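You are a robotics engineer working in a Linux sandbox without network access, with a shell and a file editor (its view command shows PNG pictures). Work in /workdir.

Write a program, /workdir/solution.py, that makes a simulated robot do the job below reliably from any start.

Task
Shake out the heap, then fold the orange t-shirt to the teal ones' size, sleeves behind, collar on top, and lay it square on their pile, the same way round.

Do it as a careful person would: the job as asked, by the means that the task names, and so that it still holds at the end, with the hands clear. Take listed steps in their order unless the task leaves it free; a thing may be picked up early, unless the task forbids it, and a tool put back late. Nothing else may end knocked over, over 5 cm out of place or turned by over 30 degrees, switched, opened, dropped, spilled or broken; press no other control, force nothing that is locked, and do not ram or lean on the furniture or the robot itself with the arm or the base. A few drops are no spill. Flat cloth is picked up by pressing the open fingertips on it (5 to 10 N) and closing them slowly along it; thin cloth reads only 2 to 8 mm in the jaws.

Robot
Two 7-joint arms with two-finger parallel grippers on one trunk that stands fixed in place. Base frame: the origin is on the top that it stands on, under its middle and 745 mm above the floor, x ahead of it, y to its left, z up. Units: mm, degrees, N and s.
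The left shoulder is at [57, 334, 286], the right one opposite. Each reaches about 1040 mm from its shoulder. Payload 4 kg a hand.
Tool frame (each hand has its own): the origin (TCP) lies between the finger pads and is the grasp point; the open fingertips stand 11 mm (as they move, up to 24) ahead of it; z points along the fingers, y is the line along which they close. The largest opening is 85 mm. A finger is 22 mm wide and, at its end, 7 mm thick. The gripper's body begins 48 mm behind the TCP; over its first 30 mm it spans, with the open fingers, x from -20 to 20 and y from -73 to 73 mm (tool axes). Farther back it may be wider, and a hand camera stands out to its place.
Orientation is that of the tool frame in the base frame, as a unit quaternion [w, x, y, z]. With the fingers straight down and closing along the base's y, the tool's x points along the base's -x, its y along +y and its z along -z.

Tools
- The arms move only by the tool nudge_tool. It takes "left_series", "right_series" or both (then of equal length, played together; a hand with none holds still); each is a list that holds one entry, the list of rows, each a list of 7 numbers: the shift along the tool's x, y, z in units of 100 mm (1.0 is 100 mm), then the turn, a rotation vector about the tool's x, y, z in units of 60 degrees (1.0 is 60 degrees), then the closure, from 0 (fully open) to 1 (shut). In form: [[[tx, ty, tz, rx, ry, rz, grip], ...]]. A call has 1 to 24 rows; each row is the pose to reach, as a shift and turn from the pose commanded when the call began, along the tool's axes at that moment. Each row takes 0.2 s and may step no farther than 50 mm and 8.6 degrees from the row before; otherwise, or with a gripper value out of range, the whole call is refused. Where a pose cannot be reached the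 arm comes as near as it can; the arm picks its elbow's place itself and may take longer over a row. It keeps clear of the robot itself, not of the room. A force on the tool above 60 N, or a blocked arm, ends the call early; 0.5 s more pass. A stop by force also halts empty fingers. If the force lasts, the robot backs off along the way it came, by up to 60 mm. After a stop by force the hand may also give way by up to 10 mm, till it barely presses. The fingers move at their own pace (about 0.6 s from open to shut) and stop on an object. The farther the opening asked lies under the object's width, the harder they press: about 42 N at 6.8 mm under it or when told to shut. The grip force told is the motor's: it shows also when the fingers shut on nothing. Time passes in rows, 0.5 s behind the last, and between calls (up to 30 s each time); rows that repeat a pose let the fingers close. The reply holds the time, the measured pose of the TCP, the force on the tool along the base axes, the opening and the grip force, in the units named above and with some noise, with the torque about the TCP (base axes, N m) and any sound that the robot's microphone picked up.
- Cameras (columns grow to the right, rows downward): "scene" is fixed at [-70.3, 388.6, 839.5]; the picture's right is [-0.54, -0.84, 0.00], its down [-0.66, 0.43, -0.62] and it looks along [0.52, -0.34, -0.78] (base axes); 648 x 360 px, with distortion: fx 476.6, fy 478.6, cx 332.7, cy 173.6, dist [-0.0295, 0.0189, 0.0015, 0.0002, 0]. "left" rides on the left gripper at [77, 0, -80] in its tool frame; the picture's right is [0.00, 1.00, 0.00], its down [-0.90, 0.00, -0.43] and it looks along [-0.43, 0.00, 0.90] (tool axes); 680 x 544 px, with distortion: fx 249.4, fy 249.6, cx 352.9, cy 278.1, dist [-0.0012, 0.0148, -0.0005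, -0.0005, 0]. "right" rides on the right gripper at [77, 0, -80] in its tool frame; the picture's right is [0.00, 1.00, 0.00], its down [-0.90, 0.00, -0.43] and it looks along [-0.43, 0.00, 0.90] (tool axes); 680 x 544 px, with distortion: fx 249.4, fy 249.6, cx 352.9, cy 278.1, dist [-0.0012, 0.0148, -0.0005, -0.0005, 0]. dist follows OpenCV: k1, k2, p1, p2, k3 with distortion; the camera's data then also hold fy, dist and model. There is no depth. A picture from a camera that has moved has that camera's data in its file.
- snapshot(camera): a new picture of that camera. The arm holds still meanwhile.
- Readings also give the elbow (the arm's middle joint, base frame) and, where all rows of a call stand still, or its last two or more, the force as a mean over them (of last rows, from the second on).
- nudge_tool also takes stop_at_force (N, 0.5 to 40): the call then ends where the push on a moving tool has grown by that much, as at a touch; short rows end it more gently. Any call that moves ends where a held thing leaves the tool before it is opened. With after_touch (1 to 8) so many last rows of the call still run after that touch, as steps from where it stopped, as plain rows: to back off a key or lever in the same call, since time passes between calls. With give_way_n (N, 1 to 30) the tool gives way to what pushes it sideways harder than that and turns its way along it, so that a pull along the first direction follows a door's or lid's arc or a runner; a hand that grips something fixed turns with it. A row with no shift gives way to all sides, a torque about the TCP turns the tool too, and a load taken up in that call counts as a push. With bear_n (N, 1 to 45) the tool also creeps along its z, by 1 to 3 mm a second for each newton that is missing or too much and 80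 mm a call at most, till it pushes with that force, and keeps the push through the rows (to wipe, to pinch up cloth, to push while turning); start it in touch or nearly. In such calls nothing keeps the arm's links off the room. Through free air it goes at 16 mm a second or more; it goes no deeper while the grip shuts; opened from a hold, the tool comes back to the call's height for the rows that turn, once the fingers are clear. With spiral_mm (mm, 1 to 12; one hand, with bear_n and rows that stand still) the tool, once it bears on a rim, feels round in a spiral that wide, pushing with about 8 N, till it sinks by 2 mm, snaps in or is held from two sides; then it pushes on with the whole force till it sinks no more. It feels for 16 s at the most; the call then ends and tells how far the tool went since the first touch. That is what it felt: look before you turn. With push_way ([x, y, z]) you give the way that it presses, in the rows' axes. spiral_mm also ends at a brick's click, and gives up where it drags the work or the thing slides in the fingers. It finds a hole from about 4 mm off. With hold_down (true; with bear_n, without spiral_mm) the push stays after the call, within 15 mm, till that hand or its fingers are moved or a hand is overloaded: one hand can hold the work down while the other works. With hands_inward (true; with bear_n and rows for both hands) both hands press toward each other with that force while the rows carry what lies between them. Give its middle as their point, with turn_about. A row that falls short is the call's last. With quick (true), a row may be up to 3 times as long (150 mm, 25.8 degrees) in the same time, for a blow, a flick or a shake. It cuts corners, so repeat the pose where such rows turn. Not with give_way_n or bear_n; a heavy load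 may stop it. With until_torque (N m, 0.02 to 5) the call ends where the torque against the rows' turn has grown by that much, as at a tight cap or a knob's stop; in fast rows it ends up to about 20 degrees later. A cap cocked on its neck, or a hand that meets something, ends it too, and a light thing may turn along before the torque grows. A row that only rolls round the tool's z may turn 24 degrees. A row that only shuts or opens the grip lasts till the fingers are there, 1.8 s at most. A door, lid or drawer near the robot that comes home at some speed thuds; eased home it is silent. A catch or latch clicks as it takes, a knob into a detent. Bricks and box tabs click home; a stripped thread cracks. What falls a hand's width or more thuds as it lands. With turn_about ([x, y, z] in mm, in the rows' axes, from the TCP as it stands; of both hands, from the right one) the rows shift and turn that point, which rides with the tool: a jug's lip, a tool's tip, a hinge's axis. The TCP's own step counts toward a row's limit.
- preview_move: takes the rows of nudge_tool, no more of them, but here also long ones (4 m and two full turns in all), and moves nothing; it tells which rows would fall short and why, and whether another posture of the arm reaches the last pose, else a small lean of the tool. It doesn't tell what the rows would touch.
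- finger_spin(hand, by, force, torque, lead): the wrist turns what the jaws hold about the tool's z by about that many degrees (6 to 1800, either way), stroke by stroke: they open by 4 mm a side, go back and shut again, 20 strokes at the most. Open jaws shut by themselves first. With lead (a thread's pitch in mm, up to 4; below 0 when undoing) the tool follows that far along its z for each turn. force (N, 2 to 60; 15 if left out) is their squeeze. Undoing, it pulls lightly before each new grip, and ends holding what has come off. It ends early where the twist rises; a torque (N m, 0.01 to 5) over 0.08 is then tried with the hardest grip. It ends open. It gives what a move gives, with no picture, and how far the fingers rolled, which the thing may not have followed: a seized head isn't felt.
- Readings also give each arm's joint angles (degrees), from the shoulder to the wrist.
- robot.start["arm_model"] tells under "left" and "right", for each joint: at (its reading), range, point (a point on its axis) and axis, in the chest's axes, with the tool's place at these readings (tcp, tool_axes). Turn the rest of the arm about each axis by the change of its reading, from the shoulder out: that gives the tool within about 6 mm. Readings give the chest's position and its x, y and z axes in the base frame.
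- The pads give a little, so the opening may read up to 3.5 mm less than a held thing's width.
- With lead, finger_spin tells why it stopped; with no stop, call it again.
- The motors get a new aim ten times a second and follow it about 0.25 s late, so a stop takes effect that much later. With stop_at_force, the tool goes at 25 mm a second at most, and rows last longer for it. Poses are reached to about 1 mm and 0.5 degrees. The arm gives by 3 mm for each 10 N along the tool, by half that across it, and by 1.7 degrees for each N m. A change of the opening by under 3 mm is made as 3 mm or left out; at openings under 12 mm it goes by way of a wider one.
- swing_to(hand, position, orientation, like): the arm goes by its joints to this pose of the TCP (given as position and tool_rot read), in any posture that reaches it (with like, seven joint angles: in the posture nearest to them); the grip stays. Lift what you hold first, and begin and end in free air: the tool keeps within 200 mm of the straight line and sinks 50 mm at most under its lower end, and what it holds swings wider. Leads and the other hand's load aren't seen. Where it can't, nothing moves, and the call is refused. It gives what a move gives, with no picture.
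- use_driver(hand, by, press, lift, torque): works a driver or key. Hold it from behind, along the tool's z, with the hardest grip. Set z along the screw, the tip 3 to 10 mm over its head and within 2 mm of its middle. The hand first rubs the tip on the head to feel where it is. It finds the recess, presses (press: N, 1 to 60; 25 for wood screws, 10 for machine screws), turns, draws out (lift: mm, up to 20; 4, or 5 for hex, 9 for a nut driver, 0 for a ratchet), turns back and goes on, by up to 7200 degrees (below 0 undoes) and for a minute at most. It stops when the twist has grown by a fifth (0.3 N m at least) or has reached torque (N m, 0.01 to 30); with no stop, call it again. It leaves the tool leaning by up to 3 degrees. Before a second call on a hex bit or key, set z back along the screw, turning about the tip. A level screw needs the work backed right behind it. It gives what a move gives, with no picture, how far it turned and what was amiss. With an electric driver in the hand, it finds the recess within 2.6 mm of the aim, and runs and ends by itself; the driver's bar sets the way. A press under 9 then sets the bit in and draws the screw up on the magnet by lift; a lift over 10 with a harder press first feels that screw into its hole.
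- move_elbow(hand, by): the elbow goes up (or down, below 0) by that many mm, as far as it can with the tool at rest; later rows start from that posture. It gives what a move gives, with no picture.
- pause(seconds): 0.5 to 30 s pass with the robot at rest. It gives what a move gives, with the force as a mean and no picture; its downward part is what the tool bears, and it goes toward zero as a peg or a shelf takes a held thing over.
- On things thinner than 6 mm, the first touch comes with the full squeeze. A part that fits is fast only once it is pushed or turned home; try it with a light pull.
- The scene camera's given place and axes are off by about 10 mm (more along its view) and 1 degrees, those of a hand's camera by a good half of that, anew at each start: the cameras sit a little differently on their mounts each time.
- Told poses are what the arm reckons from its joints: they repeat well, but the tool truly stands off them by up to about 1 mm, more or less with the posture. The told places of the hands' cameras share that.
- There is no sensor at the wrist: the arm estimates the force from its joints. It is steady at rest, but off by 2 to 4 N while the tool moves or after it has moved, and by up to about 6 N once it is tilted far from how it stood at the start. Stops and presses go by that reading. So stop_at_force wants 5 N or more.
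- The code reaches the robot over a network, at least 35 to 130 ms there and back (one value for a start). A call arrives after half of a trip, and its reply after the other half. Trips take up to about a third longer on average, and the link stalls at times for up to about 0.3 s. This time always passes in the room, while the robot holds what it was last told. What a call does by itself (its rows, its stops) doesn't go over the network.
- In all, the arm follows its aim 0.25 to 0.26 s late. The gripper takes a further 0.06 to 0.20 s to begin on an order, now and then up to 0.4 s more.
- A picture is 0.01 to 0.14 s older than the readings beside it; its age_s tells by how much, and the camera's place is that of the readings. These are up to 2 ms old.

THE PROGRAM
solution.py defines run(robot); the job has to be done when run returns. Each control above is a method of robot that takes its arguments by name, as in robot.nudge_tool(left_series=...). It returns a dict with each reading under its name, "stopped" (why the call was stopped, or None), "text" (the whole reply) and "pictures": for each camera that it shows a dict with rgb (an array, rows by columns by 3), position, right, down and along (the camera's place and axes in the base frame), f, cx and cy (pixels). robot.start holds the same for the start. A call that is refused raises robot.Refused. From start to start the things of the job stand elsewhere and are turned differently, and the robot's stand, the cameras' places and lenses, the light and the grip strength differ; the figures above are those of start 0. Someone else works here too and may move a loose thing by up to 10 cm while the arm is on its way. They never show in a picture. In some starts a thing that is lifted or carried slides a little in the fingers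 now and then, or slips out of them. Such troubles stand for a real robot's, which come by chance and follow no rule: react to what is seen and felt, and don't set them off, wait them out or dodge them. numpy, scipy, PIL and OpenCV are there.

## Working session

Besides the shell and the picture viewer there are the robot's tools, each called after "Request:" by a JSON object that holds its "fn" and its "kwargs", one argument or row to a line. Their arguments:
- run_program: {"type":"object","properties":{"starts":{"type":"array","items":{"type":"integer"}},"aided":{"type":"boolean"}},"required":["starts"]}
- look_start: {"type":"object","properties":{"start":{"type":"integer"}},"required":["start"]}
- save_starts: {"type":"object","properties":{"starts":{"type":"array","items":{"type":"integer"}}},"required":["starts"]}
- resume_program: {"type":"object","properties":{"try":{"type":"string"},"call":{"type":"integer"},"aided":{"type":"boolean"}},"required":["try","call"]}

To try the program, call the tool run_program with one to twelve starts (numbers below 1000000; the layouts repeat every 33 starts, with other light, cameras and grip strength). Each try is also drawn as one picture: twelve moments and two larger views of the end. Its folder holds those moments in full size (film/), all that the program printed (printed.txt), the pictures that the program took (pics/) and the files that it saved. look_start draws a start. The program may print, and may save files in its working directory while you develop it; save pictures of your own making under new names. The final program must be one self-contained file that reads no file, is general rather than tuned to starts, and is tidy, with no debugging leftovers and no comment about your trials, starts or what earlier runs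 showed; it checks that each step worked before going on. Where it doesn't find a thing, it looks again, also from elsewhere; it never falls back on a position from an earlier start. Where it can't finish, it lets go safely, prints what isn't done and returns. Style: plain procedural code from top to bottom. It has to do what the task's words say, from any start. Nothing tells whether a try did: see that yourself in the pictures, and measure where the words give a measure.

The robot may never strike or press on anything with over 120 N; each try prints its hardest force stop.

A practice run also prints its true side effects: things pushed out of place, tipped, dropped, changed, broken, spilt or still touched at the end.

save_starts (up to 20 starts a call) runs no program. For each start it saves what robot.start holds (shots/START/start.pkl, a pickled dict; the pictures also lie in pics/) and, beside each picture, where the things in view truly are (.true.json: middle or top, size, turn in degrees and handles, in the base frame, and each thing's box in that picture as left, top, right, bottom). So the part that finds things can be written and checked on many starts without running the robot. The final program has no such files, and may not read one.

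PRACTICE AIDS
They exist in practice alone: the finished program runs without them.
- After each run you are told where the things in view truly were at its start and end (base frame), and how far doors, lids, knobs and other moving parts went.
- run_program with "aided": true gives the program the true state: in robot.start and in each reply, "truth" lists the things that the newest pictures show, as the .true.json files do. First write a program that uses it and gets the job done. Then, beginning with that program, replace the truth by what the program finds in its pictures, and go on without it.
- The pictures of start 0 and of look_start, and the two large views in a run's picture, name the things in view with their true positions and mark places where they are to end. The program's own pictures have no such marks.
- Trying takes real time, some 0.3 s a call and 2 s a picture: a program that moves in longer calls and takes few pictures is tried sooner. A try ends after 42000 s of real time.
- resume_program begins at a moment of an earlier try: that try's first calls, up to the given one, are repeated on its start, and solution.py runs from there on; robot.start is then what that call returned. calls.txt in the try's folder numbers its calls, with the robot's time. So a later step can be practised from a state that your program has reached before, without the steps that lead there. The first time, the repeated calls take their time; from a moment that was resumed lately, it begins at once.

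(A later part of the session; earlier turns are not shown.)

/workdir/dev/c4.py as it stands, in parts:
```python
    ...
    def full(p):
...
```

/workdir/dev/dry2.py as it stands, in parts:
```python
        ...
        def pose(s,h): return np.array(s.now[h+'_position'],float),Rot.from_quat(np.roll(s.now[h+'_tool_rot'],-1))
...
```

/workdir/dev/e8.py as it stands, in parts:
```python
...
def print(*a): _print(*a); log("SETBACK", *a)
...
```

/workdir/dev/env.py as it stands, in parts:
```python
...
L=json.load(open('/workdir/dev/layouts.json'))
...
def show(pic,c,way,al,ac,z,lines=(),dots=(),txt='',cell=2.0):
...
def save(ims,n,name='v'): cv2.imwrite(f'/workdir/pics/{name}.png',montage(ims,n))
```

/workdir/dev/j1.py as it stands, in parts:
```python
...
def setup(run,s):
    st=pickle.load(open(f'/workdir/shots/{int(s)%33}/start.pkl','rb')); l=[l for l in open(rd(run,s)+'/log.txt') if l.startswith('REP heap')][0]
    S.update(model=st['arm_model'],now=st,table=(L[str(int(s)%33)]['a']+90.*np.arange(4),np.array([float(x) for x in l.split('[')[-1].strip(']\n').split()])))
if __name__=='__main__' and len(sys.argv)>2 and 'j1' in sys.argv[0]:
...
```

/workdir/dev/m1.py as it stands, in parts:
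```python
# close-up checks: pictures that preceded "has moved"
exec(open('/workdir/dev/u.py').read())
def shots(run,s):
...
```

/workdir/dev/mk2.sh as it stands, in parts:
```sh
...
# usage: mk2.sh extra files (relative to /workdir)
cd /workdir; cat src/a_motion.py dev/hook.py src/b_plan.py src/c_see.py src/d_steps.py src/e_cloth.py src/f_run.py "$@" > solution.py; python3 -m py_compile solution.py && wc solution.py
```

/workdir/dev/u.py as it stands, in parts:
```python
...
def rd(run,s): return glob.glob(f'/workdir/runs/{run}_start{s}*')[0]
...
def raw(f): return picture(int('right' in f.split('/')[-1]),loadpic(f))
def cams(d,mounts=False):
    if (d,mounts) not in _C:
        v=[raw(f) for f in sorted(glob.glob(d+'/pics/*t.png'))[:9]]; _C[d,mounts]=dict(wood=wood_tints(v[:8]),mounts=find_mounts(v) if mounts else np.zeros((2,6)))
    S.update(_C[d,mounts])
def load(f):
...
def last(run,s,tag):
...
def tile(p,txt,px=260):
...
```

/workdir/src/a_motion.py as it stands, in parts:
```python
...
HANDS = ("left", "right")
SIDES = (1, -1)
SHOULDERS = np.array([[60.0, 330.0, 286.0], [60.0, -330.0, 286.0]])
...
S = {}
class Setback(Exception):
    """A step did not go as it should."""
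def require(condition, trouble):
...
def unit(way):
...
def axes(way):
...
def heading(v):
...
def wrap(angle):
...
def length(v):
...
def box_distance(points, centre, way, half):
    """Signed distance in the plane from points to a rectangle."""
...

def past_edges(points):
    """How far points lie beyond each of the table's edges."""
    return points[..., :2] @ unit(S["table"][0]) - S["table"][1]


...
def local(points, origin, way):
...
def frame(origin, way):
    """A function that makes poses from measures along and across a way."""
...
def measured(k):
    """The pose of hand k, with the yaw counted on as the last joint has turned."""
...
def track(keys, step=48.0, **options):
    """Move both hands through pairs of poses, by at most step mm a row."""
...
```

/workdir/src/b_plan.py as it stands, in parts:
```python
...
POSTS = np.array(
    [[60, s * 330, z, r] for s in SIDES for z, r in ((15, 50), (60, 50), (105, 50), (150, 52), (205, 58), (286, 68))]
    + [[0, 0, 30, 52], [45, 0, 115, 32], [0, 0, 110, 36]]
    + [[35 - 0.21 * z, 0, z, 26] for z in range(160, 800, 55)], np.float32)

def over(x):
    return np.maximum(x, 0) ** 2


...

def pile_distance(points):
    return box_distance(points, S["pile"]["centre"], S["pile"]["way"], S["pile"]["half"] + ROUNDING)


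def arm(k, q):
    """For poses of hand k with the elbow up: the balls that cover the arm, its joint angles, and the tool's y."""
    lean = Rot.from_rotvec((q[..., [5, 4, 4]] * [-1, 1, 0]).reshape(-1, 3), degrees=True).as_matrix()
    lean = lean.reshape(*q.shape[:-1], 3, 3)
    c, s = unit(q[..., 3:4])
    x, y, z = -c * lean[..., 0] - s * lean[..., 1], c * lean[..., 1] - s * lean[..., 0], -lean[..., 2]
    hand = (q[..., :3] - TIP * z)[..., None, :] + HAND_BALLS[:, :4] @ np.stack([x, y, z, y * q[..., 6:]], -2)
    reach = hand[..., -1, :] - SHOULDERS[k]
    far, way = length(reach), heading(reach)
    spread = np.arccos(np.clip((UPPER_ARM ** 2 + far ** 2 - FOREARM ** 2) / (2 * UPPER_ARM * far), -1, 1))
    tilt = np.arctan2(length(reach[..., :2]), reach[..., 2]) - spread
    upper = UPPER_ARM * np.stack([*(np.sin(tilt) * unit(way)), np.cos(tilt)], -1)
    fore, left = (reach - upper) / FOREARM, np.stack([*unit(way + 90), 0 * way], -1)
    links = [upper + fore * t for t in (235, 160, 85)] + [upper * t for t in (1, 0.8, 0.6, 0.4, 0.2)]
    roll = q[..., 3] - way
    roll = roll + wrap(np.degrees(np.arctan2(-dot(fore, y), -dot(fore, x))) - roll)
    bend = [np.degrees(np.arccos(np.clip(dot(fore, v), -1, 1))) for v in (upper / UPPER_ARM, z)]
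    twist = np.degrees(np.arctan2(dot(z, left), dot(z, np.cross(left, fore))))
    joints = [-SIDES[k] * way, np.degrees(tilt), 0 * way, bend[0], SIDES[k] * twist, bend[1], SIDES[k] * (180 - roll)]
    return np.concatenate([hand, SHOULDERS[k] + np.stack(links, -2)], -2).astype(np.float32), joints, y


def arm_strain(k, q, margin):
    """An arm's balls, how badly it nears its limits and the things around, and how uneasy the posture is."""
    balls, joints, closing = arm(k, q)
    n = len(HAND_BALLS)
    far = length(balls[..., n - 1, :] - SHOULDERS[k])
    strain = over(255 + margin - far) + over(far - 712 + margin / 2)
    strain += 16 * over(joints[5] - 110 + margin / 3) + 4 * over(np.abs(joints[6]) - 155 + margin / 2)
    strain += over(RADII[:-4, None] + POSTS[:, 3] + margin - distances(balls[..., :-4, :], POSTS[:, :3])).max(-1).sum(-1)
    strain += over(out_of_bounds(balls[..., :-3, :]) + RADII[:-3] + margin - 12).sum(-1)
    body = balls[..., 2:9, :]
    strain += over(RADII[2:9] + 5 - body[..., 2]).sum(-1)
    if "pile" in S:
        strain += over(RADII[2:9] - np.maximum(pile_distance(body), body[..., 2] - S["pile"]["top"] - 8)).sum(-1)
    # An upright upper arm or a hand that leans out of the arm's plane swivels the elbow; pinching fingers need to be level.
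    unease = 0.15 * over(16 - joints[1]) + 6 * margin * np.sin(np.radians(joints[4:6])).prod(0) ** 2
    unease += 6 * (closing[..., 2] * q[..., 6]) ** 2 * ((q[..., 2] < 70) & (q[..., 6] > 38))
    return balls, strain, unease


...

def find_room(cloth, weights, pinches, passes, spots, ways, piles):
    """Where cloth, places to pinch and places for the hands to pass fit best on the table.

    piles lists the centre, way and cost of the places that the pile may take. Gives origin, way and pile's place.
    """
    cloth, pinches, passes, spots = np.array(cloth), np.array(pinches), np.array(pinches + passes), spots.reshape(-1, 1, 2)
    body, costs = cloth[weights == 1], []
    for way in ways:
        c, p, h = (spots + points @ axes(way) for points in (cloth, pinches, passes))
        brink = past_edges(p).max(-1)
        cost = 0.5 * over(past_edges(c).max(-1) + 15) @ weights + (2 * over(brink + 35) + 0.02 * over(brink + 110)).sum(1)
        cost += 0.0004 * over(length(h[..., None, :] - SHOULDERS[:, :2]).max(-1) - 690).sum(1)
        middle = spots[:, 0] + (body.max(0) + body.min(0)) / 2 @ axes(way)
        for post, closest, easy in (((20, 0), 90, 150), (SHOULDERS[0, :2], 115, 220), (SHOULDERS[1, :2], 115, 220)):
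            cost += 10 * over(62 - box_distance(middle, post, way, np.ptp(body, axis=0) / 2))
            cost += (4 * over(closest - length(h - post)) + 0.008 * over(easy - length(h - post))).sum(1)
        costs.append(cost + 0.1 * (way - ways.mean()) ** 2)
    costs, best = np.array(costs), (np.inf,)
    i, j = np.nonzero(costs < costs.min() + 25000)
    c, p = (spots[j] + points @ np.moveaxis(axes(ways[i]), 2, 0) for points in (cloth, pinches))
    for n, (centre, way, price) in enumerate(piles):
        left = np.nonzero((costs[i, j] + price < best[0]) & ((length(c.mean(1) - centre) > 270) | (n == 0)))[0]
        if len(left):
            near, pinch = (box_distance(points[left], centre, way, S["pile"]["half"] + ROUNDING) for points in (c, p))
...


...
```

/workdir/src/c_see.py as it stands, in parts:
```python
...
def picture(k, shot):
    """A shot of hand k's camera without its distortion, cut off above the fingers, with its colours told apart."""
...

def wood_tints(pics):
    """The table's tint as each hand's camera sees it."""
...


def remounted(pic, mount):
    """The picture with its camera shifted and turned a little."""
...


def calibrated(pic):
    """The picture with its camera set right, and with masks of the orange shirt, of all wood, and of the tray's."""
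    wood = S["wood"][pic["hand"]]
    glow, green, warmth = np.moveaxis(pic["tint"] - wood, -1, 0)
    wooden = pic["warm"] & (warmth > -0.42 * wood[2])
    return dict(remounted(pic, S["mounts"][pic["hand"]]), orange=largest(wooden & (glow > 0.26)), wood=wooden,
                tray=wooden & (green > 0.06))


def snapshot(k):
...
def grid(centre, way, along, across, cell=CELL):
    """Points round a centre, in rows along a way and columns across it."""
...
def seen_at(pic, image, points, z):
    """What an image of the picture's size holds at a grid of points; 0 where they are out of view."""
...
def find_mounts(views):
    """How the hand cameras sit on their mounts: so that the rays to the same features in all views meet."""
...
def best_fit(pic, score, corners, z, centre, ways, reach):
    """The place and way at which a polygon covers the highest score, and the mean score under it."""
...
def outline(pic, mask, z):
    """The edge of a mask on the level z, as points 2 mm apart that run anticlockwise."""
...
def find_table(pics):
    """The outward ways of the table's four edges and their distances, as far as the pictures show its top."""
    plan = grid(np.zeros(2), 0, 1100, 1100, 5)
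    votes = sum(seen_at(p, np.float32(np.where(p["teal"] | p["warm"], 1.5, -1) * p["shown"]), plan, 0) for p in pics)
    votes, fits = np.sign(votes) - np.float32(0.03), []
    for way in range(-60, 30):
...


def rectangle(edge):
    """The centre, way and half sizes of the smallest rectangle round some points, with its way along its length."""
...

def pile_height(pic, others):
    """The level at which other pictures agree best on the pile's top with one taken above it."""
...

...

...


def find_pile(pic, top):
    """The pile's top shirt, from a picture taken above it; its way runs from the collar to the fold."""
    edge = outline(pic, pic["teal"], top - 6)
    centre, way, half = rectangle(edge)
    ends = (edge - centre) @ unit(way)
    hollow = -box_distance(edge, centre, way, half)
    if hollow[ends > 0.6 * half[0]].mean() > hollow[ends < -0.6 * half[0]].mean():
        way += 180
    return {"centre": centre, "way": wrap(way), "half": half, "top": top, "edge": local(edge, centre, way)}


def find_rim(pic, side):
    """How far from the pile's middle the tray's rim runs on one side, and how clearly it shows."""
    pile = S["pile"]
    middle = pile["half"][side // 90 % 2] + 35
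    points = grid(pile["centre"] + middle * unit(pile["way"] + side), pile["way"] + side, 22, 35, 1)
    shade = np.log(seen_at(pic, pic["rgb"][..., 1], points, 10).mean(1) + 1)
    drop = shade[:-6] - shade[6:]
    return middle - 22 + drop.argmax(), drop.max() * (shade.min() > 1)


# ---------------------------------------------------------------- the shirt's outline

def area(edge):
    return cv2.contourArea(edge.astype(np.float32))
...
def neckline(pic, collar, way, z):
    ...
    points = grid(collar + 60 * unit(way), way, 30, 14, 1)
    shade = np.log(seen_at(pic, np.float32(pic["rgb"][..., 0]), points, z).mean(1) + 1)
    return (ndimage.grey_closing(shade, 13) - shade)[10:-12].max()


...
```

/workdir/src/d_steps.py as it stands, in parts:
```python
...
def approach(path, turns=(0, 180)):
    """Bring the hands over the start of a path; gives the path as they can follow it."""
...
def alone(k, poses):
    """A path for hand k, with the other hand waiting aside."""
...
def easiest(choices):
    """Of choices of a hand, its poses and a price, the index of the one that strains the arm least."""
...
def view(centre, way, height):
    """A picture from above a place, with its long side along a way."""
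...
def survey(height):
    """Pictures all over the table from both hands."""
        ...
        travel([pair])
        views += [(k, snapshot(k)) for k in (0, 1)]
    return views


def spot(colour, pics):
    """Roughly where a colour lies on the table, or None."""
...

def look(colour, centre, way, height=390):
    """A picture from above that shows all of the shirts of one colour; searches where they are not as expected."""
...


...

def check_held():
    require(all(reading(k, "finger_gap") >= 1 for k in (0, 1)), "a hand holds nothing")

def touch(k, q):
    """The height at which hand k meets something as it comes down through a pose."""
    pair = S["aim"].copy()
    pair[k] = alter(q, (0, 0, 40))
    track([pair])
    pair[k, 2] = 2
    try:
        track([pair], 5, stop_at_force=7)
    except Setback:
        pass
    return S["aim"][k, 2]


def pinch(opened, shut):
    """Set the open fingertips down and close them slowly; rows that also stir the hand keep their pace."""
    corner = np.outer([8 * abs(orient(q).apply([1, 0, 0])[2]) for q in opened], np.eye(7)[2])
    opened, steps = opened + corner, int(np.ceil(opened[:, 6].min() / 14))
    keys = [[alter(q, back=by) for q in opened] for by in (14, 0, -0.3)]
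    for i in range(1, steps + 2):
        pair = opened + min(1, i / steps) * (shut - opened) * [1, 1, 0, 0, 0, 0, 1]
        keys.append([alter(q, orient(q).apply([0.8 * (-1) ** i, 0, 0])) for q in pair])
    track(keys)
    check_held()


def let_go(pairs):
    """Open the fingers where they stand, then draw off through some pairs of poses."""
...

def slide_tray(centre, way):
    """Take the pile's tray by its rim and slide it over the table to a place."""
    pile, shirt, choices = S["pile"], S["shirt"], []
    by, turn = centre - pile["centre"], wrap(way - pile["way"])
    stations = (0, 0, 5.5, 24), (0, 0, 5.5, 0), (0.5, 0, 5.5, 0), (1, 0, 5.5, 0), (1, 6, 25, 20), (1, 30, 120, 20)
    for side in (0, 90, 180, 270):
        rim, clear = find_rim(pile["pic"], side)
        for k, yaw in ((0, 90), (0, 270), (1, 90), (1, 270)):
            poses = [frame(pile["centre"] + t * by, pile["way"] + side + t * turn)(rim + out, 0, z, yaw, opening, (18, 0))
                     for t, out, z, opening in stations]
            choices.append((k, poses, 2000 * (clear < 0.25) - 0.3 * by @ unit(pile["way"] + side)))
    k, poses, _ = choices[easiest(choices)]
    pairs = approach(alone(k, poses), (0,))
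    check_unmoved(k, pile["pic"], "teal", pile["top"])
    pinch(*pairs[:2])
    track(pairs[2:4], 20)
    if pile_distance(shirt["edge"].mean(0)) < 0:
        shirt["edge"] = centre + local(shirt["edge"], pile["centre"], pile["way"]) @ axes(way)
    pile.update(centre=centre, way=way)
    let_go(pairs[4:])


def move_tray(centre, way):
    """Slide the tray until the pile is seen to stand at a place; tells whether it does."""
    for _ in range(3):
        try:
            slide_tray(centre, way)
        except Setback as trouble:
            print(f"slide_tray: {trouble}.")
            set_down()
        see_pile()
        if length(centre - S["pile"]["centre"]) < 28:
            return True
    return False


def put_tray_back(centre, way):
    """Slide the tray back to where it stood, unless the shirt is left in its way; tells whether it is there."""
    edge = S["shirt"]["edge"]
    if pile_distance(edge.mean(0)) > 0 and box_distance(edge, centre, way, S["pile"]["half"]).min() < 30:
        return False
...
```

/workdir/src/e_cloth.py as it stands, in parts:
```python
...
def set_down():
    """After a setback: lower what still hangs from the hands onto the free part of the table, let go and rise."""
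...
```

View /workdir/pics/v.png

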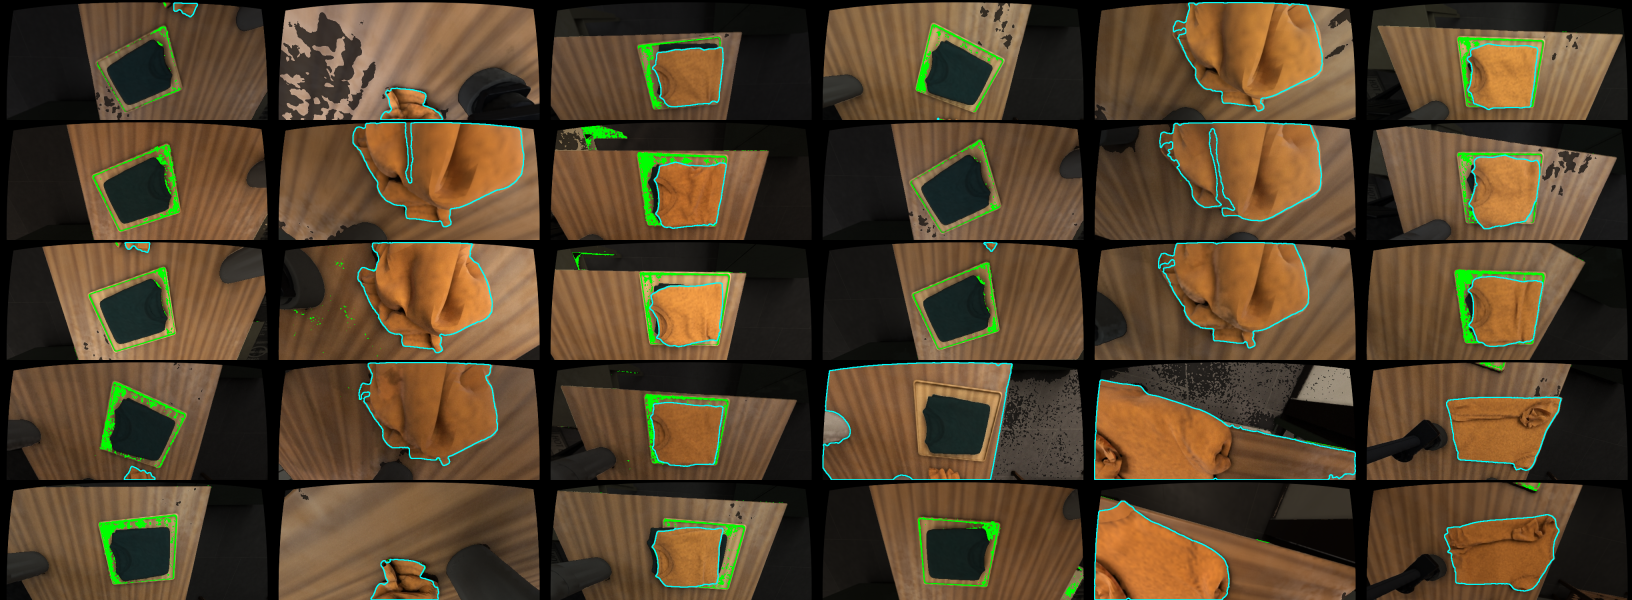

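```bash
cd /workdir && python3 - <<'E'
s=open('src/c_see.py').read()
a=s.index('def wood_tints(pics):'); b=s.index('def remounted')
s=s[:a]+'''def wood_tint(pics):
    """The table's tint in the pictures of one camera, taken just in front of the robot."""
    plan = grid(np.array([220, 0]), 0, 160, 300, 5)
    return np.median(np.vstack([seen_at(p, p["tint"], plan, 0)[seen_at(p, np.uint8(p["warm"]), plan, 0) > 0] for p in pics]), 0)


'''+s[b:]
s=s.replace('''    """The picture with its camera set right, and with masks of the orange shirt, of all wood, and of the tray's."""''','''    """The picture with its camera set right, masks of the orange shirt and of wood, and how like the tray it looks."""''')
s=s.replace("tray=wooden & (green > 0.06))","tray=np.where(wooden, np.clip(green / 0.03 - 1, -1, 1), -1))")
s=s.replace("warmth > -0.42 * wood[2]","warmth > -0.45 * wood[2]")
open('src/c_see.py','w').write(s)
s=open('dev/u.py').read().replace("wood_tints(v[:8])","[wood_tint([p for p in v[:8] if p['hand']==k]) for k in (0,1)]"); open('dev/u.py','w').write(s)
E
cat > /tmp/a.py <<'E'
exec(open('/workdir/dev/m1.py').read())
ims=[]
for s in [165, 167, 168, 169, 170, 172, 176, 180, 182, 187, 188, 190]:
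    cams(rd('014',s)); X=shots('014',s); print(s,np.array(S['wood']).round(2).ravel())
    for x in (X[6],[x for x in X if x['tag'] in('pile','tray','start') and not x['close']][-1]):
        p=calibrated(raw(x['f'])); im=cv2.cvtColor(np.uint8(127+127*p['tray']),cv2.COLOR_GRAY2BGR); im[p['orange']]=(0,120,255); im[p['teal']]=(130,130,0)
        ims.append(cv2.resize(im,(320,141),interpolation=cv2.INTER_AREA))
save(ims,4)
E
python3 /tmp/a.py
```

```text
165 [2.03 0.02 0.64 2.02 0.01 0.54]
167 [2.25 0.05 0.77 2.17 0.07 0.68]
168 [2.29 0.05 0.86 2.22 0.06 0.78]
169 [2.12 0.03 0.68 2.05 0.04 0.6 ]
170 [2.09 0.03 0.65 2.05 0.03 0.58]
172 [2.25 0.05 0.77 2.28 0.05 0.8 ]
176 [2.14 0.04 0.7  2.13 0.06 0.7 ]
180 [2.06 0.03 0.66 2.11 0.04 0.72]
182 [2.07 0.02 0.66 2.04 0.01 0.65]
187 [2.17 0.05 0.73 2.27 0.04 0.81]
188 [2.27 0.05 0.77 2.11 0.05 0.64]
190 [2.24 0.06 0.83 2.35 0.05 0.89]
```

View /workdir/pics/v.png

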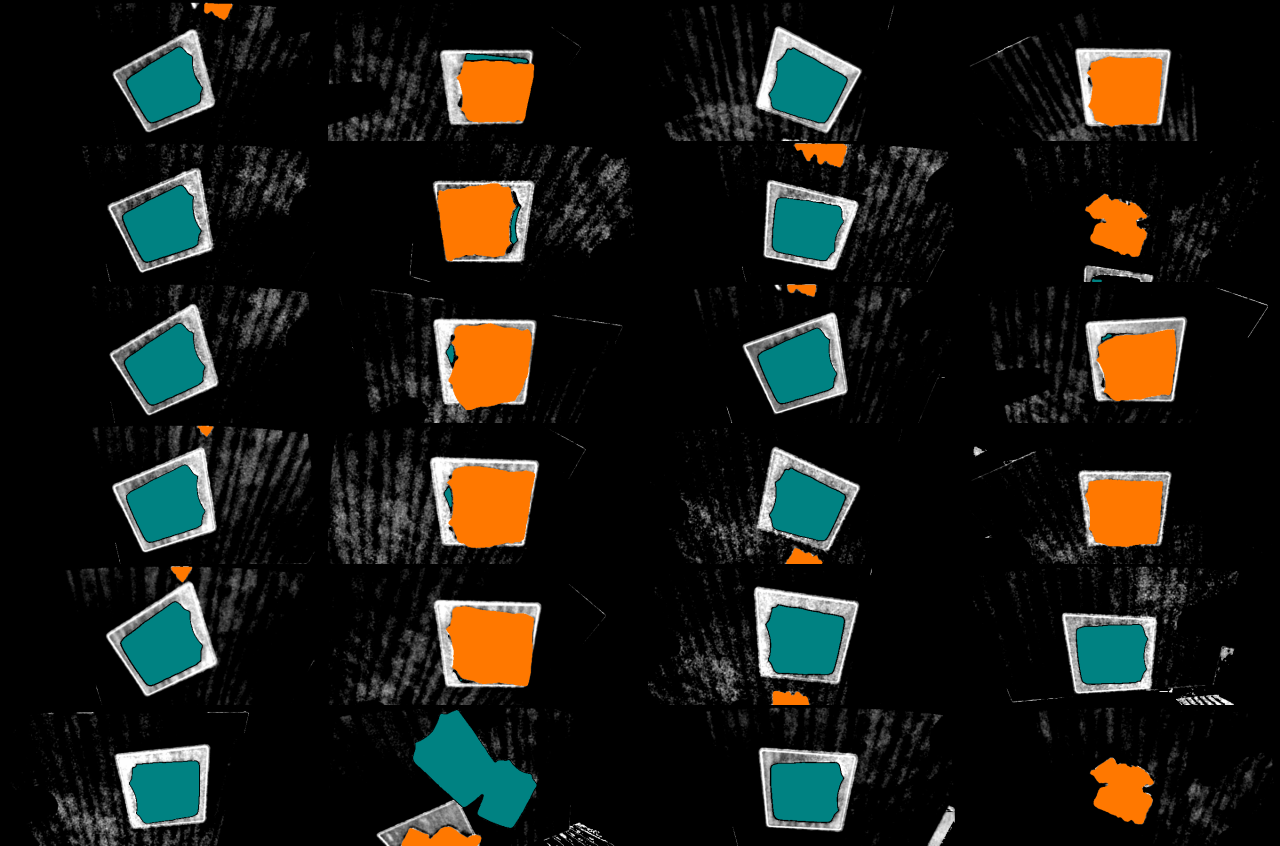

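```bash
cd /workdir && python3 - <<'E'
def sub(s,a,b):
    assert s.count(a)==1,(s.count(a),a); return s.replace(a,b)
def cut(s,a,b,new):
    i=s.index(a); j=s.index(b,i) if b else len(s); return s[:i]+new+s[j:]
s=open('src/a_motion.py').read()
s=sub(s,'def past_edges(points):','''def box_corners(half):
    return half * np.array([(1, 1), (1, -1), (-1, -1), (-1, 1)])


def distance_to(thing, points):
    return box_distance(points, *(S[thing][name] for name in ("centre", "way", "half")))


def past_edges(points):''')
open('src/a_motion.py','w').write(s)

s=open('src/c_see.py').read()
s=sub(s,'p["teal"] | p["warm"]','p["teal"] | p["wood"]')
s=cut(s,'def pile_height','# ---------------------------------------------------------------- the shirt','''def find_pile(pic, top):
    """The pile, from a picture taken above it; its way runs from the collar to the fold."""
    rims, ways = [outline(pic, pic["teal"], z) for z in (top - 6, 12)], np.arange(360.0)
    middle = rims[0].mean(0)
    reach = np.min([np.interp(ways, heading(rim - middle), length(rim - middle), period=360) for rim in rims], 0)
    edge = middle + (reach * unit(ways)).T
    centre, way, half = rectangle(edge)
    ends = (edge - centre) @ unit(way)
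    hollow = -box_distance(edge, centre, way, half)
    if hollow[ends > 0.6 * half[0]].mean() > hollow[ends < -0.6 * half[0]].mean():
        way += 180
    return {"centre": centre, "way": wrap(way), "half": half, "top": top, "edge": local(edge, centre, way), "pic": pic}


def find_tray(pic, sizes):
    """The tray under the pile, with the one of some half sizes that fits it best."""
    pile, score = S["pile"], np.float32(np.where(pic["orange"] | pic["teal"] | ~pic["shown"], 0, pic["tray"] + 0.2))
    fits = [(*best_fit(pic, score, box_corners(half), 10, pile["centre"], pile["way"] + np.arange(-10, 11), 70), half)
            for half in sizes]
    centre, way, _, half = max(fits, key=lambda fit: fit[2] * fit[3].prod())
    return {"centre": centre, "way": way, "half": half}


''')
s=sub(s,'np.float32(pic["rgb"][..., 0]), points','np.float32(pic["rgb"][..., 1]), points')
open('src/c_see.py','w').write(s)

s=open('src/b_plan.py').read()
s=cut(s,'def pile_distance','def arm(k, q)','')
s=sub(s,'np.maximum(pile_distance(body),','np.maximum(distance_to("pile", body) - 4,')
s=cut(s,'def find_room',None,'''def find_room(body, sleeves, pinches, passes, trays):
    """Where a shirt, the places to pinch it and the places that the hands pass fit best on the table.

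    Gives a cost, an origin and a way for each of some places of the tray.
    """
    weights, half = np.r_[np.ones(len(body)), [0.4] * len(sleeves)], S["tray"]["half"]
    cloth, pinches, passes = np.array(body + sleeves), np.array(pinches), np.array(pinches + passes)
    middle = (np.max(body, 0) + np.min(body, 0)) / 2
    spots = grid(np.array([380, -50]), 0, 220, 340, 10).reshape(-1, 1, 2)
    ways, costs = 0.6 * S["table"][0][0] + np.arange(-35, 36, 5), []
    for way in ways:
        c, p, h = (spots + (points - middle) @ axes(way) for points in (cloth, pinches, passes))
        brink = past_edges(p).max(-1)
        cost = 0.5 * over(past_edges(c).max(-1) + 15) @ weights + (2 * over(brink + 35) + 0.02 * over(brink + 110)).sum(1)
        cost += 0.0004 * over(length(h[..., None, :] - SHOULDERS[:, :2]).max(-1) - 690).sum(1)
        for post, closest, easy in (((20, 0), 90, 150), (SHOULDERS[0, :2], 115, 220), (SHOULDERS[1, :2], 115, 220)):
            cost += 10 * over(62 - box_distance(spots[:, 0], post, way, np.ptp(body, axis=0) / 2))
            cost += (4 * over(closest - length(h - post)) + 0.008 * over(easy - length(h - post))).sum(1)
        costs.append(cost + 0.1 * (way - ways.mean()) ** 2)
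    costs, rooms = np.array(costs), []
    i, j = np.nonzero(costs < costs.min() + 8000)
    c, p = (np.float32(spots[j] + (points - middle) @ np.moveaxis(axes(ways[i]), 2, 0)) for points in (cloth, pinches))
    for centre, way in trays:
        near, pinch = (box_distance(points, centre, way, half) for points in (c, p))
        cost = costs[i, j] + (0.05 * over(60 - near) + 0.7 * over(-near)) @ weights
        cost += (0.1 * over(70 - pinch) + 2 * over(40 - pinch)).sum(1)
        best = cost.argmin()
        rooms.append((cost[best], spots[j[best], 0] - middle @ axes(ways[i[best]]), ways[i[best]]))
    return rooms


def mirrored(points):
    return [(along, s * across) for along, across in points for s in SIDES]


def flat_room(trays):
    """Room for the flat shirt, from the middle of its hem toward its collar."""
    body = [(a, b) for a in np.linspace(0, 370, 8) for b in (-158, 0, 158)] + mirrored([(0, 70), (405, 70)])
    passes = mirrored([(a, 145) for a in range(60, 480, 45)] + [(10, 25), (10, 75)])
    return find_room(body, mirrored([(240, 195), (330, 195)]), mirrored([(15, 148), (300, 190), (15, 75)]), passes, trays)


def spread_path(half, drop):
    """Along, across and z of the hands as they lay down, from its far edge on, a shirt that hangs from them by a drop."""
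    near = min(half, 185)
    return [(15, half, drop + 55), (-40, half - 5, drop), (65 - drop, near, 120), (-drop, near, 62)]


def spread_room(trays, half=217, drop=225):
    """Room to lay out a hanging shirt, from the middle of its far edge."""
    wide, path = min(half + 20, 158), np.array(spread_path(half, drop))[:, :2]
    body = [(a, b) for a in np.linspace(0, -drop - 30, 5) for b in (-wide, 0, wide)]
    passes = mirrored(np.vstack(np.linspace(path[:-1], path[1:], 3)))
    return find_room(body, mirrored([path[-1] + (-45, 35)]), mirrored([(5, wide - 10)]), passes, trays)


def tray_place():
    return S["tray"]["centre"], S["tray"]["way"]


def better_tray_place(heap):
    """A place away from the heap to slide the tray to, where that is worth the room it makes; else None."""
    home, turned = tray_place()
    places, efforts = [(home, turned)], [0]
    if flat_room(places)[0][0] + spread_room(places)[0][0] < EFFORT:
        return None
    for way in turned, turned + np.clip((S["table"][0][0] - turned + 45) % 90 - 45, -22, 22):
        for centre in grid(home, S["table"][0][0], 240, 240, 20)[::2].reshape(-1, 2):
            shift, half = length(centre - home), S["tray"]["half"]
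            clear = past_edges(centre + box_corners(half) @ axes(way)).max() < 30
            clear = clear and box_distance(POSTS[:13], centre, way, half).min() > 100
            if clear and 30 < shift < 250 and (centre - home) @ (home - heap) > 0:
                places.append((centre, way))
                efforts.append(EFFORT + shift + 2 * abs(way - turned))
    costs = [flat[0] + spread[0] for flat, spread in zip(flat_room(places), spread_room(places))]
    best = np.argmin(np.add(costs, efforts))
    return places[best] if best else None
''')
s=sub(s,'\n\ndef over(x):','EFFORT = 1200  # the cost of sliding the tray aside, against that of working in cramped room\n\n\ndef over(x):')
open('src/b_plan.py','w').write(s)
E
cat > dev/p1.py <<'E'
# planned rooms per layout
exec(open('/workdir/dev/u.py').read())
def stage(st):
    o=L[str(st)]; f,l=o['front']-3,o['left']-12; st0=pickle.load(open(f'/workdir/shots/{st}/start.pkl','rb'))
    S.clear(); S.update(model=st0['arm_model'],now=st0,table=(o['a']+90.*np.arange(4),np.array([f,l,800-f,1090-l])),shirt={},pile=dict(centre=np.array(o['tray']),way=o['yaw']-90,half=np.array([109,90.]),top=46))
    S['tray']=dict(S['pile'],half=np.array([145,125.])); c0=flat_room([tray_place()])[0][0],spread_room([tray_place()])[0][0]
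    p=better_tray_place(np.array(o['heap']))
    if p:
        for n in('pile','tray'): S[n].update(centre=p[0],way=p[1])
    return p,c0,flat_room([tray_place()])[0],spread_room([tray_place()])[0]
if 'p1' in sys.argv[0]:
  ims=[]
  for st in map(int,sys.argv[1:]):
    t=time.process_time(); p,c0,F,Sp=stage(st); o=L[str(st)]
    print(st,np.round(c0),'moved %.0f'%length(p[0]-o['tray']) if p else '',round(F[0]),round(Sp[0]),'cpu %.1f'%(time.process_time()-t))
    im=np.full((200,270,3),255,np.uint8); px=lambda P:np.int32((np.array([620,700])-np.array(P)@axes(o['a']).T)[...,::-1]/4)
    pl=lambda P,c,cl=True:cv2.polylines(im,[px(P)],cl,c); d=S['table'][1]
    pl(np.array([(d[0],d[1]),(d[0],-d[3]),(-d[2],-d[3]),(-d[2],d[1])])@axes(o['a']),(0,0,0))
    for q in ((0,0),(60,330),(60,-330)): cv2.circle(im,tuple(px(q).tolist()),12,(90,90,90),-1)
    pl(o['tray']+box_corners(S['tray']['half'])@axes(o['yaw']-90),(200,200,200)); pl(S['tray']['centre']+box_corners(S['tray']['half'])@axes(S['tray']['way']),(130,130,0))
    m=lambda h:np.array(h+[(a,-b) for a,b in h[::-1]])
    pl(F[1]+m([(0,158),(240,158),(240,195),(330,195),(380,132),(415,55)])@axes(F[2]),(0,120,255)); pl(Sp[1]+m([(0,150),(-200,158),(-240,220),(-270,220)])@axes(Sp[2]),(255,0,0))
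    for s in SIDES: pl(Sp[1]+(np.array(spread_path(217,225))[:,:2]*(1,s))@axes(Sp[2]),(0,0,255),False)
    cv2.putText(im,str(st),(3,14),0,.5,(0,0,0)); ims.append(im)
  save(ims[:20],5)
E
OMP_NUM_THREADS=1 python3 dev/p1.py 0 2 3 4 5 7 11 15 17 22 23 25 32 1 6 8 9 10 12 13 14 16 18 19 20 21 24 26 27 28 29 30 31
```

```text
0 [3980.  393.] moved 120 218 61 cpu 5.2
2 [6443.  540.] moved 226 175 169 cpu 7.5
3 [3437.  694.] moved 226 56 83 cpu 9.2
4 [1313. 1098.] moved 216 42 0 cpu 14.0
5 [2248. 2079.] moved 233 133 41 cpu 6.6
7 [4167.  670.] moved 244 50 9 cpu 9.5
11 [431.  51.]  431 51 cpu 2.5
15 [17794.   522.] moved 226 169 232 cpu 9.9
17 [535. 200.]  535 200 cpu 2.6
22 [20149.  2924.] moved 244 2885 715 cpu 4.8
23 [16712.  2442.] moved 233 293 368 cpu 6.6
25 [633. 493.]  633 493 cpu 2.4
32 [3798.  269.] moved 128 164 56 cpu 6.3
1 [39. 13.]  39 13 cpu 2.5
6 [70.  7.]  70 7 cpu 2.4
8 [159.  57.]  159 57 cpu 2.6
9 [78. 17.]  78 17 cpu 2.4
10 [73. 19.]  73 19 cpu 2.4
12 [268.  46.]  268 46 cpu 2.5
13 [5. 0.]  5 0 cpu 2.6
14 [18.  1.]  18 1 cpu 2.7
16 [53. 12.]  53 12 cpu 2.5
18 [65. 12.]  65 12 cpu 2.3
19 [38.  8.]  38 8 cpu 2.5
20 [466.  45.]  466 45 cpu 2.3
21 [91. 35.]  91 35 cpu 3.0
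24 [27.  8.]  27 8 cpu 2.7
26 [79. 15.]  79 15 cpu 2.6
27 [59.  8.]  59 8 cpu 2.5
28 [87. 36.]  87 36 cpu 2.8
29 [28.  7.]  28 7 cpu 2.7
30 [4. 0.]  4 0 cpu 2.5
31 [5. 4.]  5 4 cpu 2.5
```

View /workdir/pics/v.png

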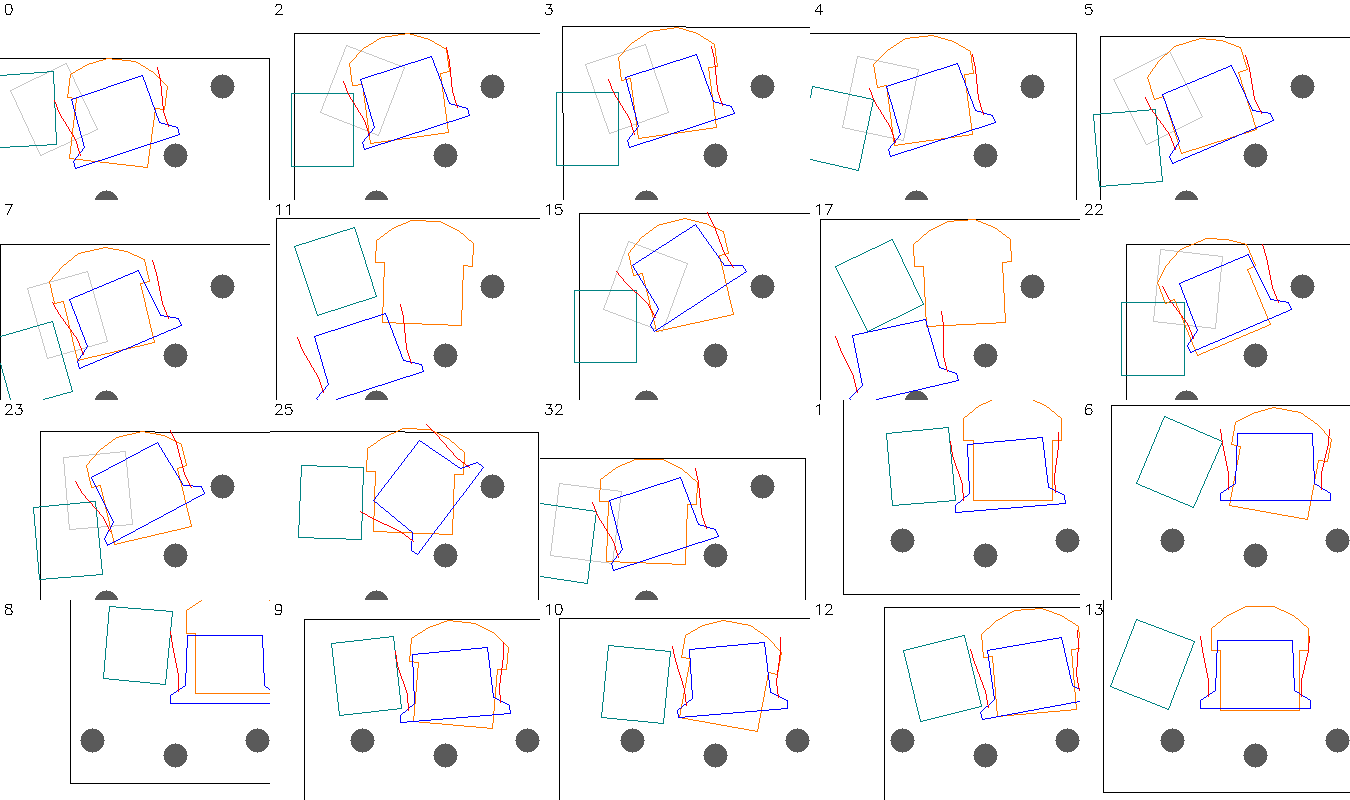

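```bash
cd /workdir && python3 - <<'E'
def sub(s,a,b):
    assert s.count(a)==1,(s.count(a),a); return s.replace(a,b)
def cut(s,a,b,new):
    i=s.index(a); j=s.index(b,i) if b else len(s); return s[:i]+new+s[j:]
s=open('src/b_plan.py').read()
s=sub(s,'grid(np.array([380, -50]), 0, 220, 340, 10)','grid(np.array([390, -100]), 0, 190, 220, 10)')
open('src/b_plan.py','w').write(s)

s=open('src/d_steps.py').read()
s=sub(s,'views += [(k, snapshot(k)) for k in (0, 1)]','views += [snapshot(k) for k in (0, 1)]')
s=cut(s,'def look(colour','def check_held','''def look(colour, centre, way, height):
    """A picture from above that shows all of the shirts of one colour; searches where they are not as expected."""
    for attempt in range(6):
        if centre is None:
            centre = spot(colour, survey(400 - 25 * attempt))
        if centre is not None:
            pic = view(centre, way, height)
            if pic[colour].sum() < 1500 or area(outline(pic, pic[colour], 10)) > 220000:
                centre = None
                continue
            edge = outline(pic, pic[colour], 10)
            cut = seen_at(pic, np.uint8(ndimage.binary_erosion(pic["shown"], iterations=2)), edge[None], 10)[0] == 0
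            edge = local(edge, centre, way)
            off = (edge.max(0) + edge.min(0)) / 2
            if length(off) < 45 + 15 * attempt and cut.sum() < 12 + 8 * attempt ** 2:
                return pic
            if cut.any():
                off += 30 * unit(heading(edge[cut].mean(0) - off))
            centre = centre + off @ axes(way)
    raise Setback(f"no {colour} shirt is to be seen")


def follow_pile(pic):
    """Correct the pile's place from a picture in which the orange shirt covers some of it."""
    pile = S["pile"]
    score = np.float32(np.select([pic["orange"], pic["teal"], pic["shown"]], [0, 1, -1], -0.2))
    kept, best = (best_fit(pic, score, pile["edge"], pile["top"] - 6, pile["centre"], pile["way"] + turns, reach)
                  for turns, reach in ((np.zeros(1), 0), (np.arange(-24, 25, 2), 120)))
    if best[2] > kept[2] + 0.08:
        pile.update(centre=best[0], way=best[1])
    pile["pic"] = pic


def see_pile():
    """Look where the pile and its tray stand."""
    pile, edge = S["pile"], S["shirt"]["edge"]
    if distance_to("pile", np.vstack([edge, edge.mean(0)])).min() < 0:
        follow_pile(view(pile["centre"], pile["way"], 330))
    else:
        found = find_pile(look("teal", pile["centre"], pile["way"], 330), pile["top"])
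        pile.update(centre=found["centre"], way=pile["way"] + wrap(2 * (found["way"] - pile["way"])) / 2, pic=found["pic"])
    S["tray"] = find_tray(pile["pic"], [S["tray"]["half"]])


def expect(centre, way, height, thickness):
    """Note where the shirt is about to lie, and from what height to look at it."""
    S["shirt"].update(centre=centre, way=way, height=height, thickness=thickness)


def see_shirt():
    """Look at the orange shirt and note its outline."""
    shirt = S["shirt"]
    pic, z = look("orange", shirt["centre"], shirt["way"], shirt["height"]), shirt["thickness"]
    if distance_to("pile", outline(pic, pic["orange"], z).mean(0)) < 0:
        z += S["pile"]["top"]
        follow_pile(pic)
    edge = outline(pic, pic["orange"], z)
    shirt.update(pic=pic, edge=edge, centre=edge.mean(0), z=z)


def check_unmoved(hands, pic, colour, z):
    """Check from close by that the cloth under some hands still lies as in an earlier picture.

    A second doubt straight after the fresh look that the first has led to is put down to the light.
    """
    changed = 0
    for k in hands:
        near, points = snapshot(k), grid(S["aim"][k, :2], 0, 70, 70)
        then, now, *shown = (seen_at(p, np.uint8(p[name]), points, z) > 0 for name in (colour, "shown") for p in (pic, near))
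        changed = max(changed, ndimage.binary_erosion((then != now) & shown[0] & shown[1], iterations=3).sum())
    S["doubt"] = changed > 200 and not S["doubt"]
    require(not S["doubt"], f"the {colour} cloth seems to have moved")


''')
s=cut(s,'def touch(k, q)','def pinch(','''def touch(k, q):
    """The height at which hand k meets something as it comes down from a pose."""
    pair = S["aim"].copy()
    pair[k] = q
    track([pair])
    pair[k, 2] = 2
    try:
        track([pair], 5, stop_at_force=8)
    except Setback:
        pass
    return S["aim"][k, 2]


def feel_height(centre):
    """The height of the pile, felt with shut fingertips."""
    choices = [(k, [frame(centre, way)(0, 0, 100, opening=0)], 0) for k in (0, 1) for way in range(0, 360, 45)]
    k, poses, _ = choices[easiest([(k, poses, 0.2 * abs(wrap(poses[0][3] - S["aim"][k, 3]))) for k, poses, _ in choices])]
    pair = approach(alone(k, poses), (0,))[0]
    top = touch(k, pair[k])
    track([pair])
    return top


''')
s=cut(s,'def slide_tray',None,'''def slide_tray(centre, way):
    """Take the pile's tray by its rim, where that is free, and slide it over the table to a place."""
    tray, pile, shirt, choices = S["tray"], S["pile"], S["shirt"], []
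    by, turn = centre - tray["centre"], wrap(way - tray["way"])
    stations = (0, 0, 5.5, 22), (0, 0, 5.5, 0), (0.5, 0, 5.5, 0), (1, 0, 5.5, 0), (1, 6, 25, 20), (1, 30, 120, 20)
    for side, rim in zip((0, 90, 180, 270), np.tile(tray["half"], 2) - 3):
        for k, yaw in ((0, 90), (0, 270), (1, 90), (1, 270)):
            poses = [frame(tray["centre"] + t * by, tray["way"] + side + t * turn)(rim + out, 0, z, yaw, opening, (18, 0))
                     for t, out, z, opening in stations]
            free = min(distance_to("pile", poses[0]), length(shirt["edge"] - poses[0][:2]).min() + 8)
            choices.append((k, poses, 20 * over(28 - free) - 0.3 * by @ unit(tray["way"] + side)))
    k, poses, _ = choices[easiest(choices)]
    pairs = approach(alone(k, poses), (0,))
    check_unmoved([k], pile["pic"], "teal", pile["top"])
    pinch(*pairs[:2])
    track(pairs[2:4], 20)

    def carried(points):
        return centre + local(points, tray["centre"], tray["way"]) @ axes(way)

    if distance_to("pile", shirt["edge"].mean(0)) < 0:
        shirt["edge"] = carried(shirt["edge"])
    pile.update(centre=carried(pile["centre"]), way=pile["way"] + turn)
    tray.update(centre=centre, way=way)
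    let_go(pairs[4:])


def move_tray(centre, way):
    """Slide the tray until it is seen to stand at a place; tells whether it does."""
    for _ in range(4):
        try:
            slide_tray(centre, way)
        except Setback as trouble:
            print(f"slide_tray: {trouble}.")
            set_down()
        see_pile()
        if length(centre - S["tray"]["centre"]) < 25 and abs(wrap(way - S["tray"]["way"])) < 15:
            return True
    return False


def put_tray_back(centre, way):
    """Slide the tray back to where it stood, unless the shirt is left in its way; tells whether it is there."""
    edge = S["shirt"]["edge"]
    if distance_to("pile", edge.mean(0)) > 0 and box_distance(edge, centre, way, S["tray"]["half"]).min() < 0:
        return False
    try:
        see_pile()
        return move_tray(centre, way)
    except Setback:
        return False


def get_bearings(robot):
    """Survey the table, set the cameras right, and find the pile, its tray and the heap."""
    S.clear()
    S.update(robot=robot, now=robot.start, start=robot.start["time"], model=robot.start["arm_model"], shirt={}, doubt=False,
             mounts=np.zeros((2, 6)), wood=np.zeros((2, 3)), table=(90.0 * np.arange(4), np.array([600, 450, 200, 450])))
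    S["aim"] = np.array([measured(k) for k in (0, 1)])
    views = [picture(k, robot.start["pictures"][HANDS[k]]) for k in (0, 1)] + survey(380)
    S["wood"] = [wood_tint(views[k::2]) for k in (0, 1)]
    views = [calibrated(pic) for pic in views]
    S["table"] = find_table(views)
    views.append(look("teal", spot("teal", views), S["table"][0][0], 330))
    S["mounts"] = find_mounts(views)
    views = [calibrated(pic) for pic in views]
    S["table"] = find_table(views)
    above = views[-1]
    S["pile"] = find_pile(above, feel_height(outline(above, above["teal"], 30).mean(0)))
    S["tray"] = find_tray(above, [S["pile"]["half"] + margin for margin in range(24, 50, 2)])
    expect(spot("orange", views), S["table"][0][0], 330, 10)
    see_shirt()
''')
open('src/d_steps.py','w').write(s)
E
cat > /tmp/a.py <<'E'
exec(open('/workdir/dev/m1.py').read())
ims=[]
for s in [165, 167, 168, 169, 170, 172, 176, 180, 182, 187, 188, 190]:
    cams(rd('014',s),True); X=shots('014',s); o=L[str(s%33)]
    st=[x for x in X if x['tag']=='start']; x=st[-3] if calibrated(raw(st[-3]['f']))['teal'].sum()>10000 else st[6]
    p=calibrated(raw(x['f'])); S['pile']=find_pile(p,46); t=time.process_time(); T=find_tray(p,[S['pile']['half']+m for m in range(24,50,2)])
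    print(s,'pile',local(S['pile']['centre'],o['tray'],o['yaw']-90).round(1),round(S['pile']['way']-o['yaw']+90,1),S['pile']['half'].round(1),round(area(S['pile']['edge'])),'tray',local(T['centre'],o['tray'],o['yaw']-90).round(1),round(T['way']-o['yaw']+90,1),T['half'].round(1),'cpu %.1f'%(time.process_time()-t))
    c=[x for x in X if x['tag']=='pile' and not x['close']]
    if c:
        p=calibrated(raw(c[-1]['f'])); S['pile']=last('014',s,'pile')['pile']; T=find_tray(p,[T['half']]); ims.append(show(p,T['centre'],T['way'],170,150,10,lines=[T['centre']+box_corners(T['half'])@axes(T['way'])],cell=1.2,txt=str(s)))
save(ims,5)
E
OMP_NUM_THREADS=1 python3 /tmp/a.py
```

```text
165 pile [-0.2 -6.2] 0.8 [104.7  86.9] 33352 tray [-2.2 -0.2] -0.2 [140.7 122.9] cpu 0.9
167 pile [ 0.4 -1.4] 1.1 [106.7  93. ] 35711 tray [ 0.4 -1.4] -0.9 [142.7 129. ] cpu 0.9
168 pile [ 0.9 -7.1] 0.8 [109.2  90.9] 36293 tray [-1.1 -1.1] -0.2 [147.2 128.9] cpu 0.9
169 pile [ 0.5 -6.9] 1.6 [107.2  89.1] 34946 tray [-1.6 -0.9] 0.6 [141.2 123.1] cpu 0.9
170 pile [ 0.2 -5. ] 1.1 [108.8  90.3] 35932 tray [-1.8  1. ] 0.1 [144.8 126.3] cpu 1.0
172 pile [ 2.  -6.1] 1.2 [107.3  89.2] 35132 tray [ 0.1 -0.1] -0.8 [143.3 125.2] cpu 0.9
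176 pile [ 1.2 -6.5] 1.0 [108.4  90.3] 35791 tray [-0.7 -0.5] -1.0 [144.4 126.3] cpu 0.9
180 pile [ 0.7 -2.3] 2.1 [105.2  91.8] 34606 tray [ 0.7 -2.3] 0.1 [139.2 125.8] cpu 1.0
182 pile [ 0.1 -6.9] 1.2 [109.2  90.9] 36301 tray [-1.9 -0.9] 0.2 [145.2 126.9] cpu 1.4
187 pile [-0.2 -2.9] 1.6 [109.1  94.1] 36895 tray [-2.2 -0.9] -0.4 [145.1 130.1] cpu 1.0
188 pile [ 2.8 -1.1] 1.8 [105.7  91.5] 34878 tray [0.8 0.9] -0.2 [139.7 125.5] cpu 0.9
190 pile [ 1.1 -6.6] 1.1 [107.2  89. ] 35051 tray [-0.9 -0.6] 0.1 [145.2 127. ] cpu 0.9
```

View /workdir/pics/v.png

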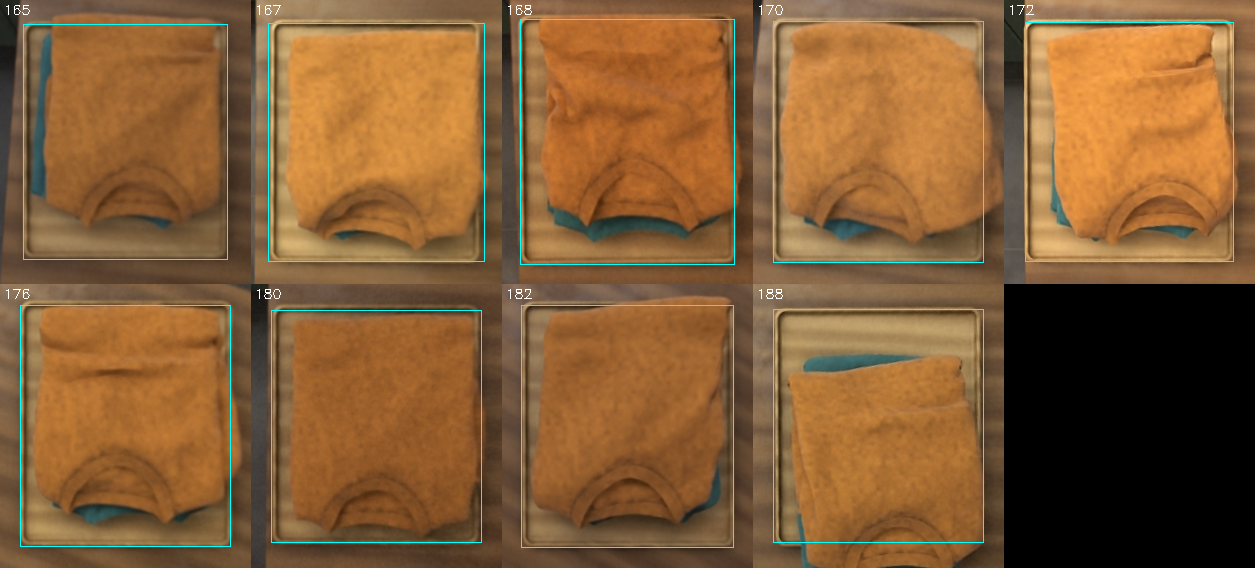

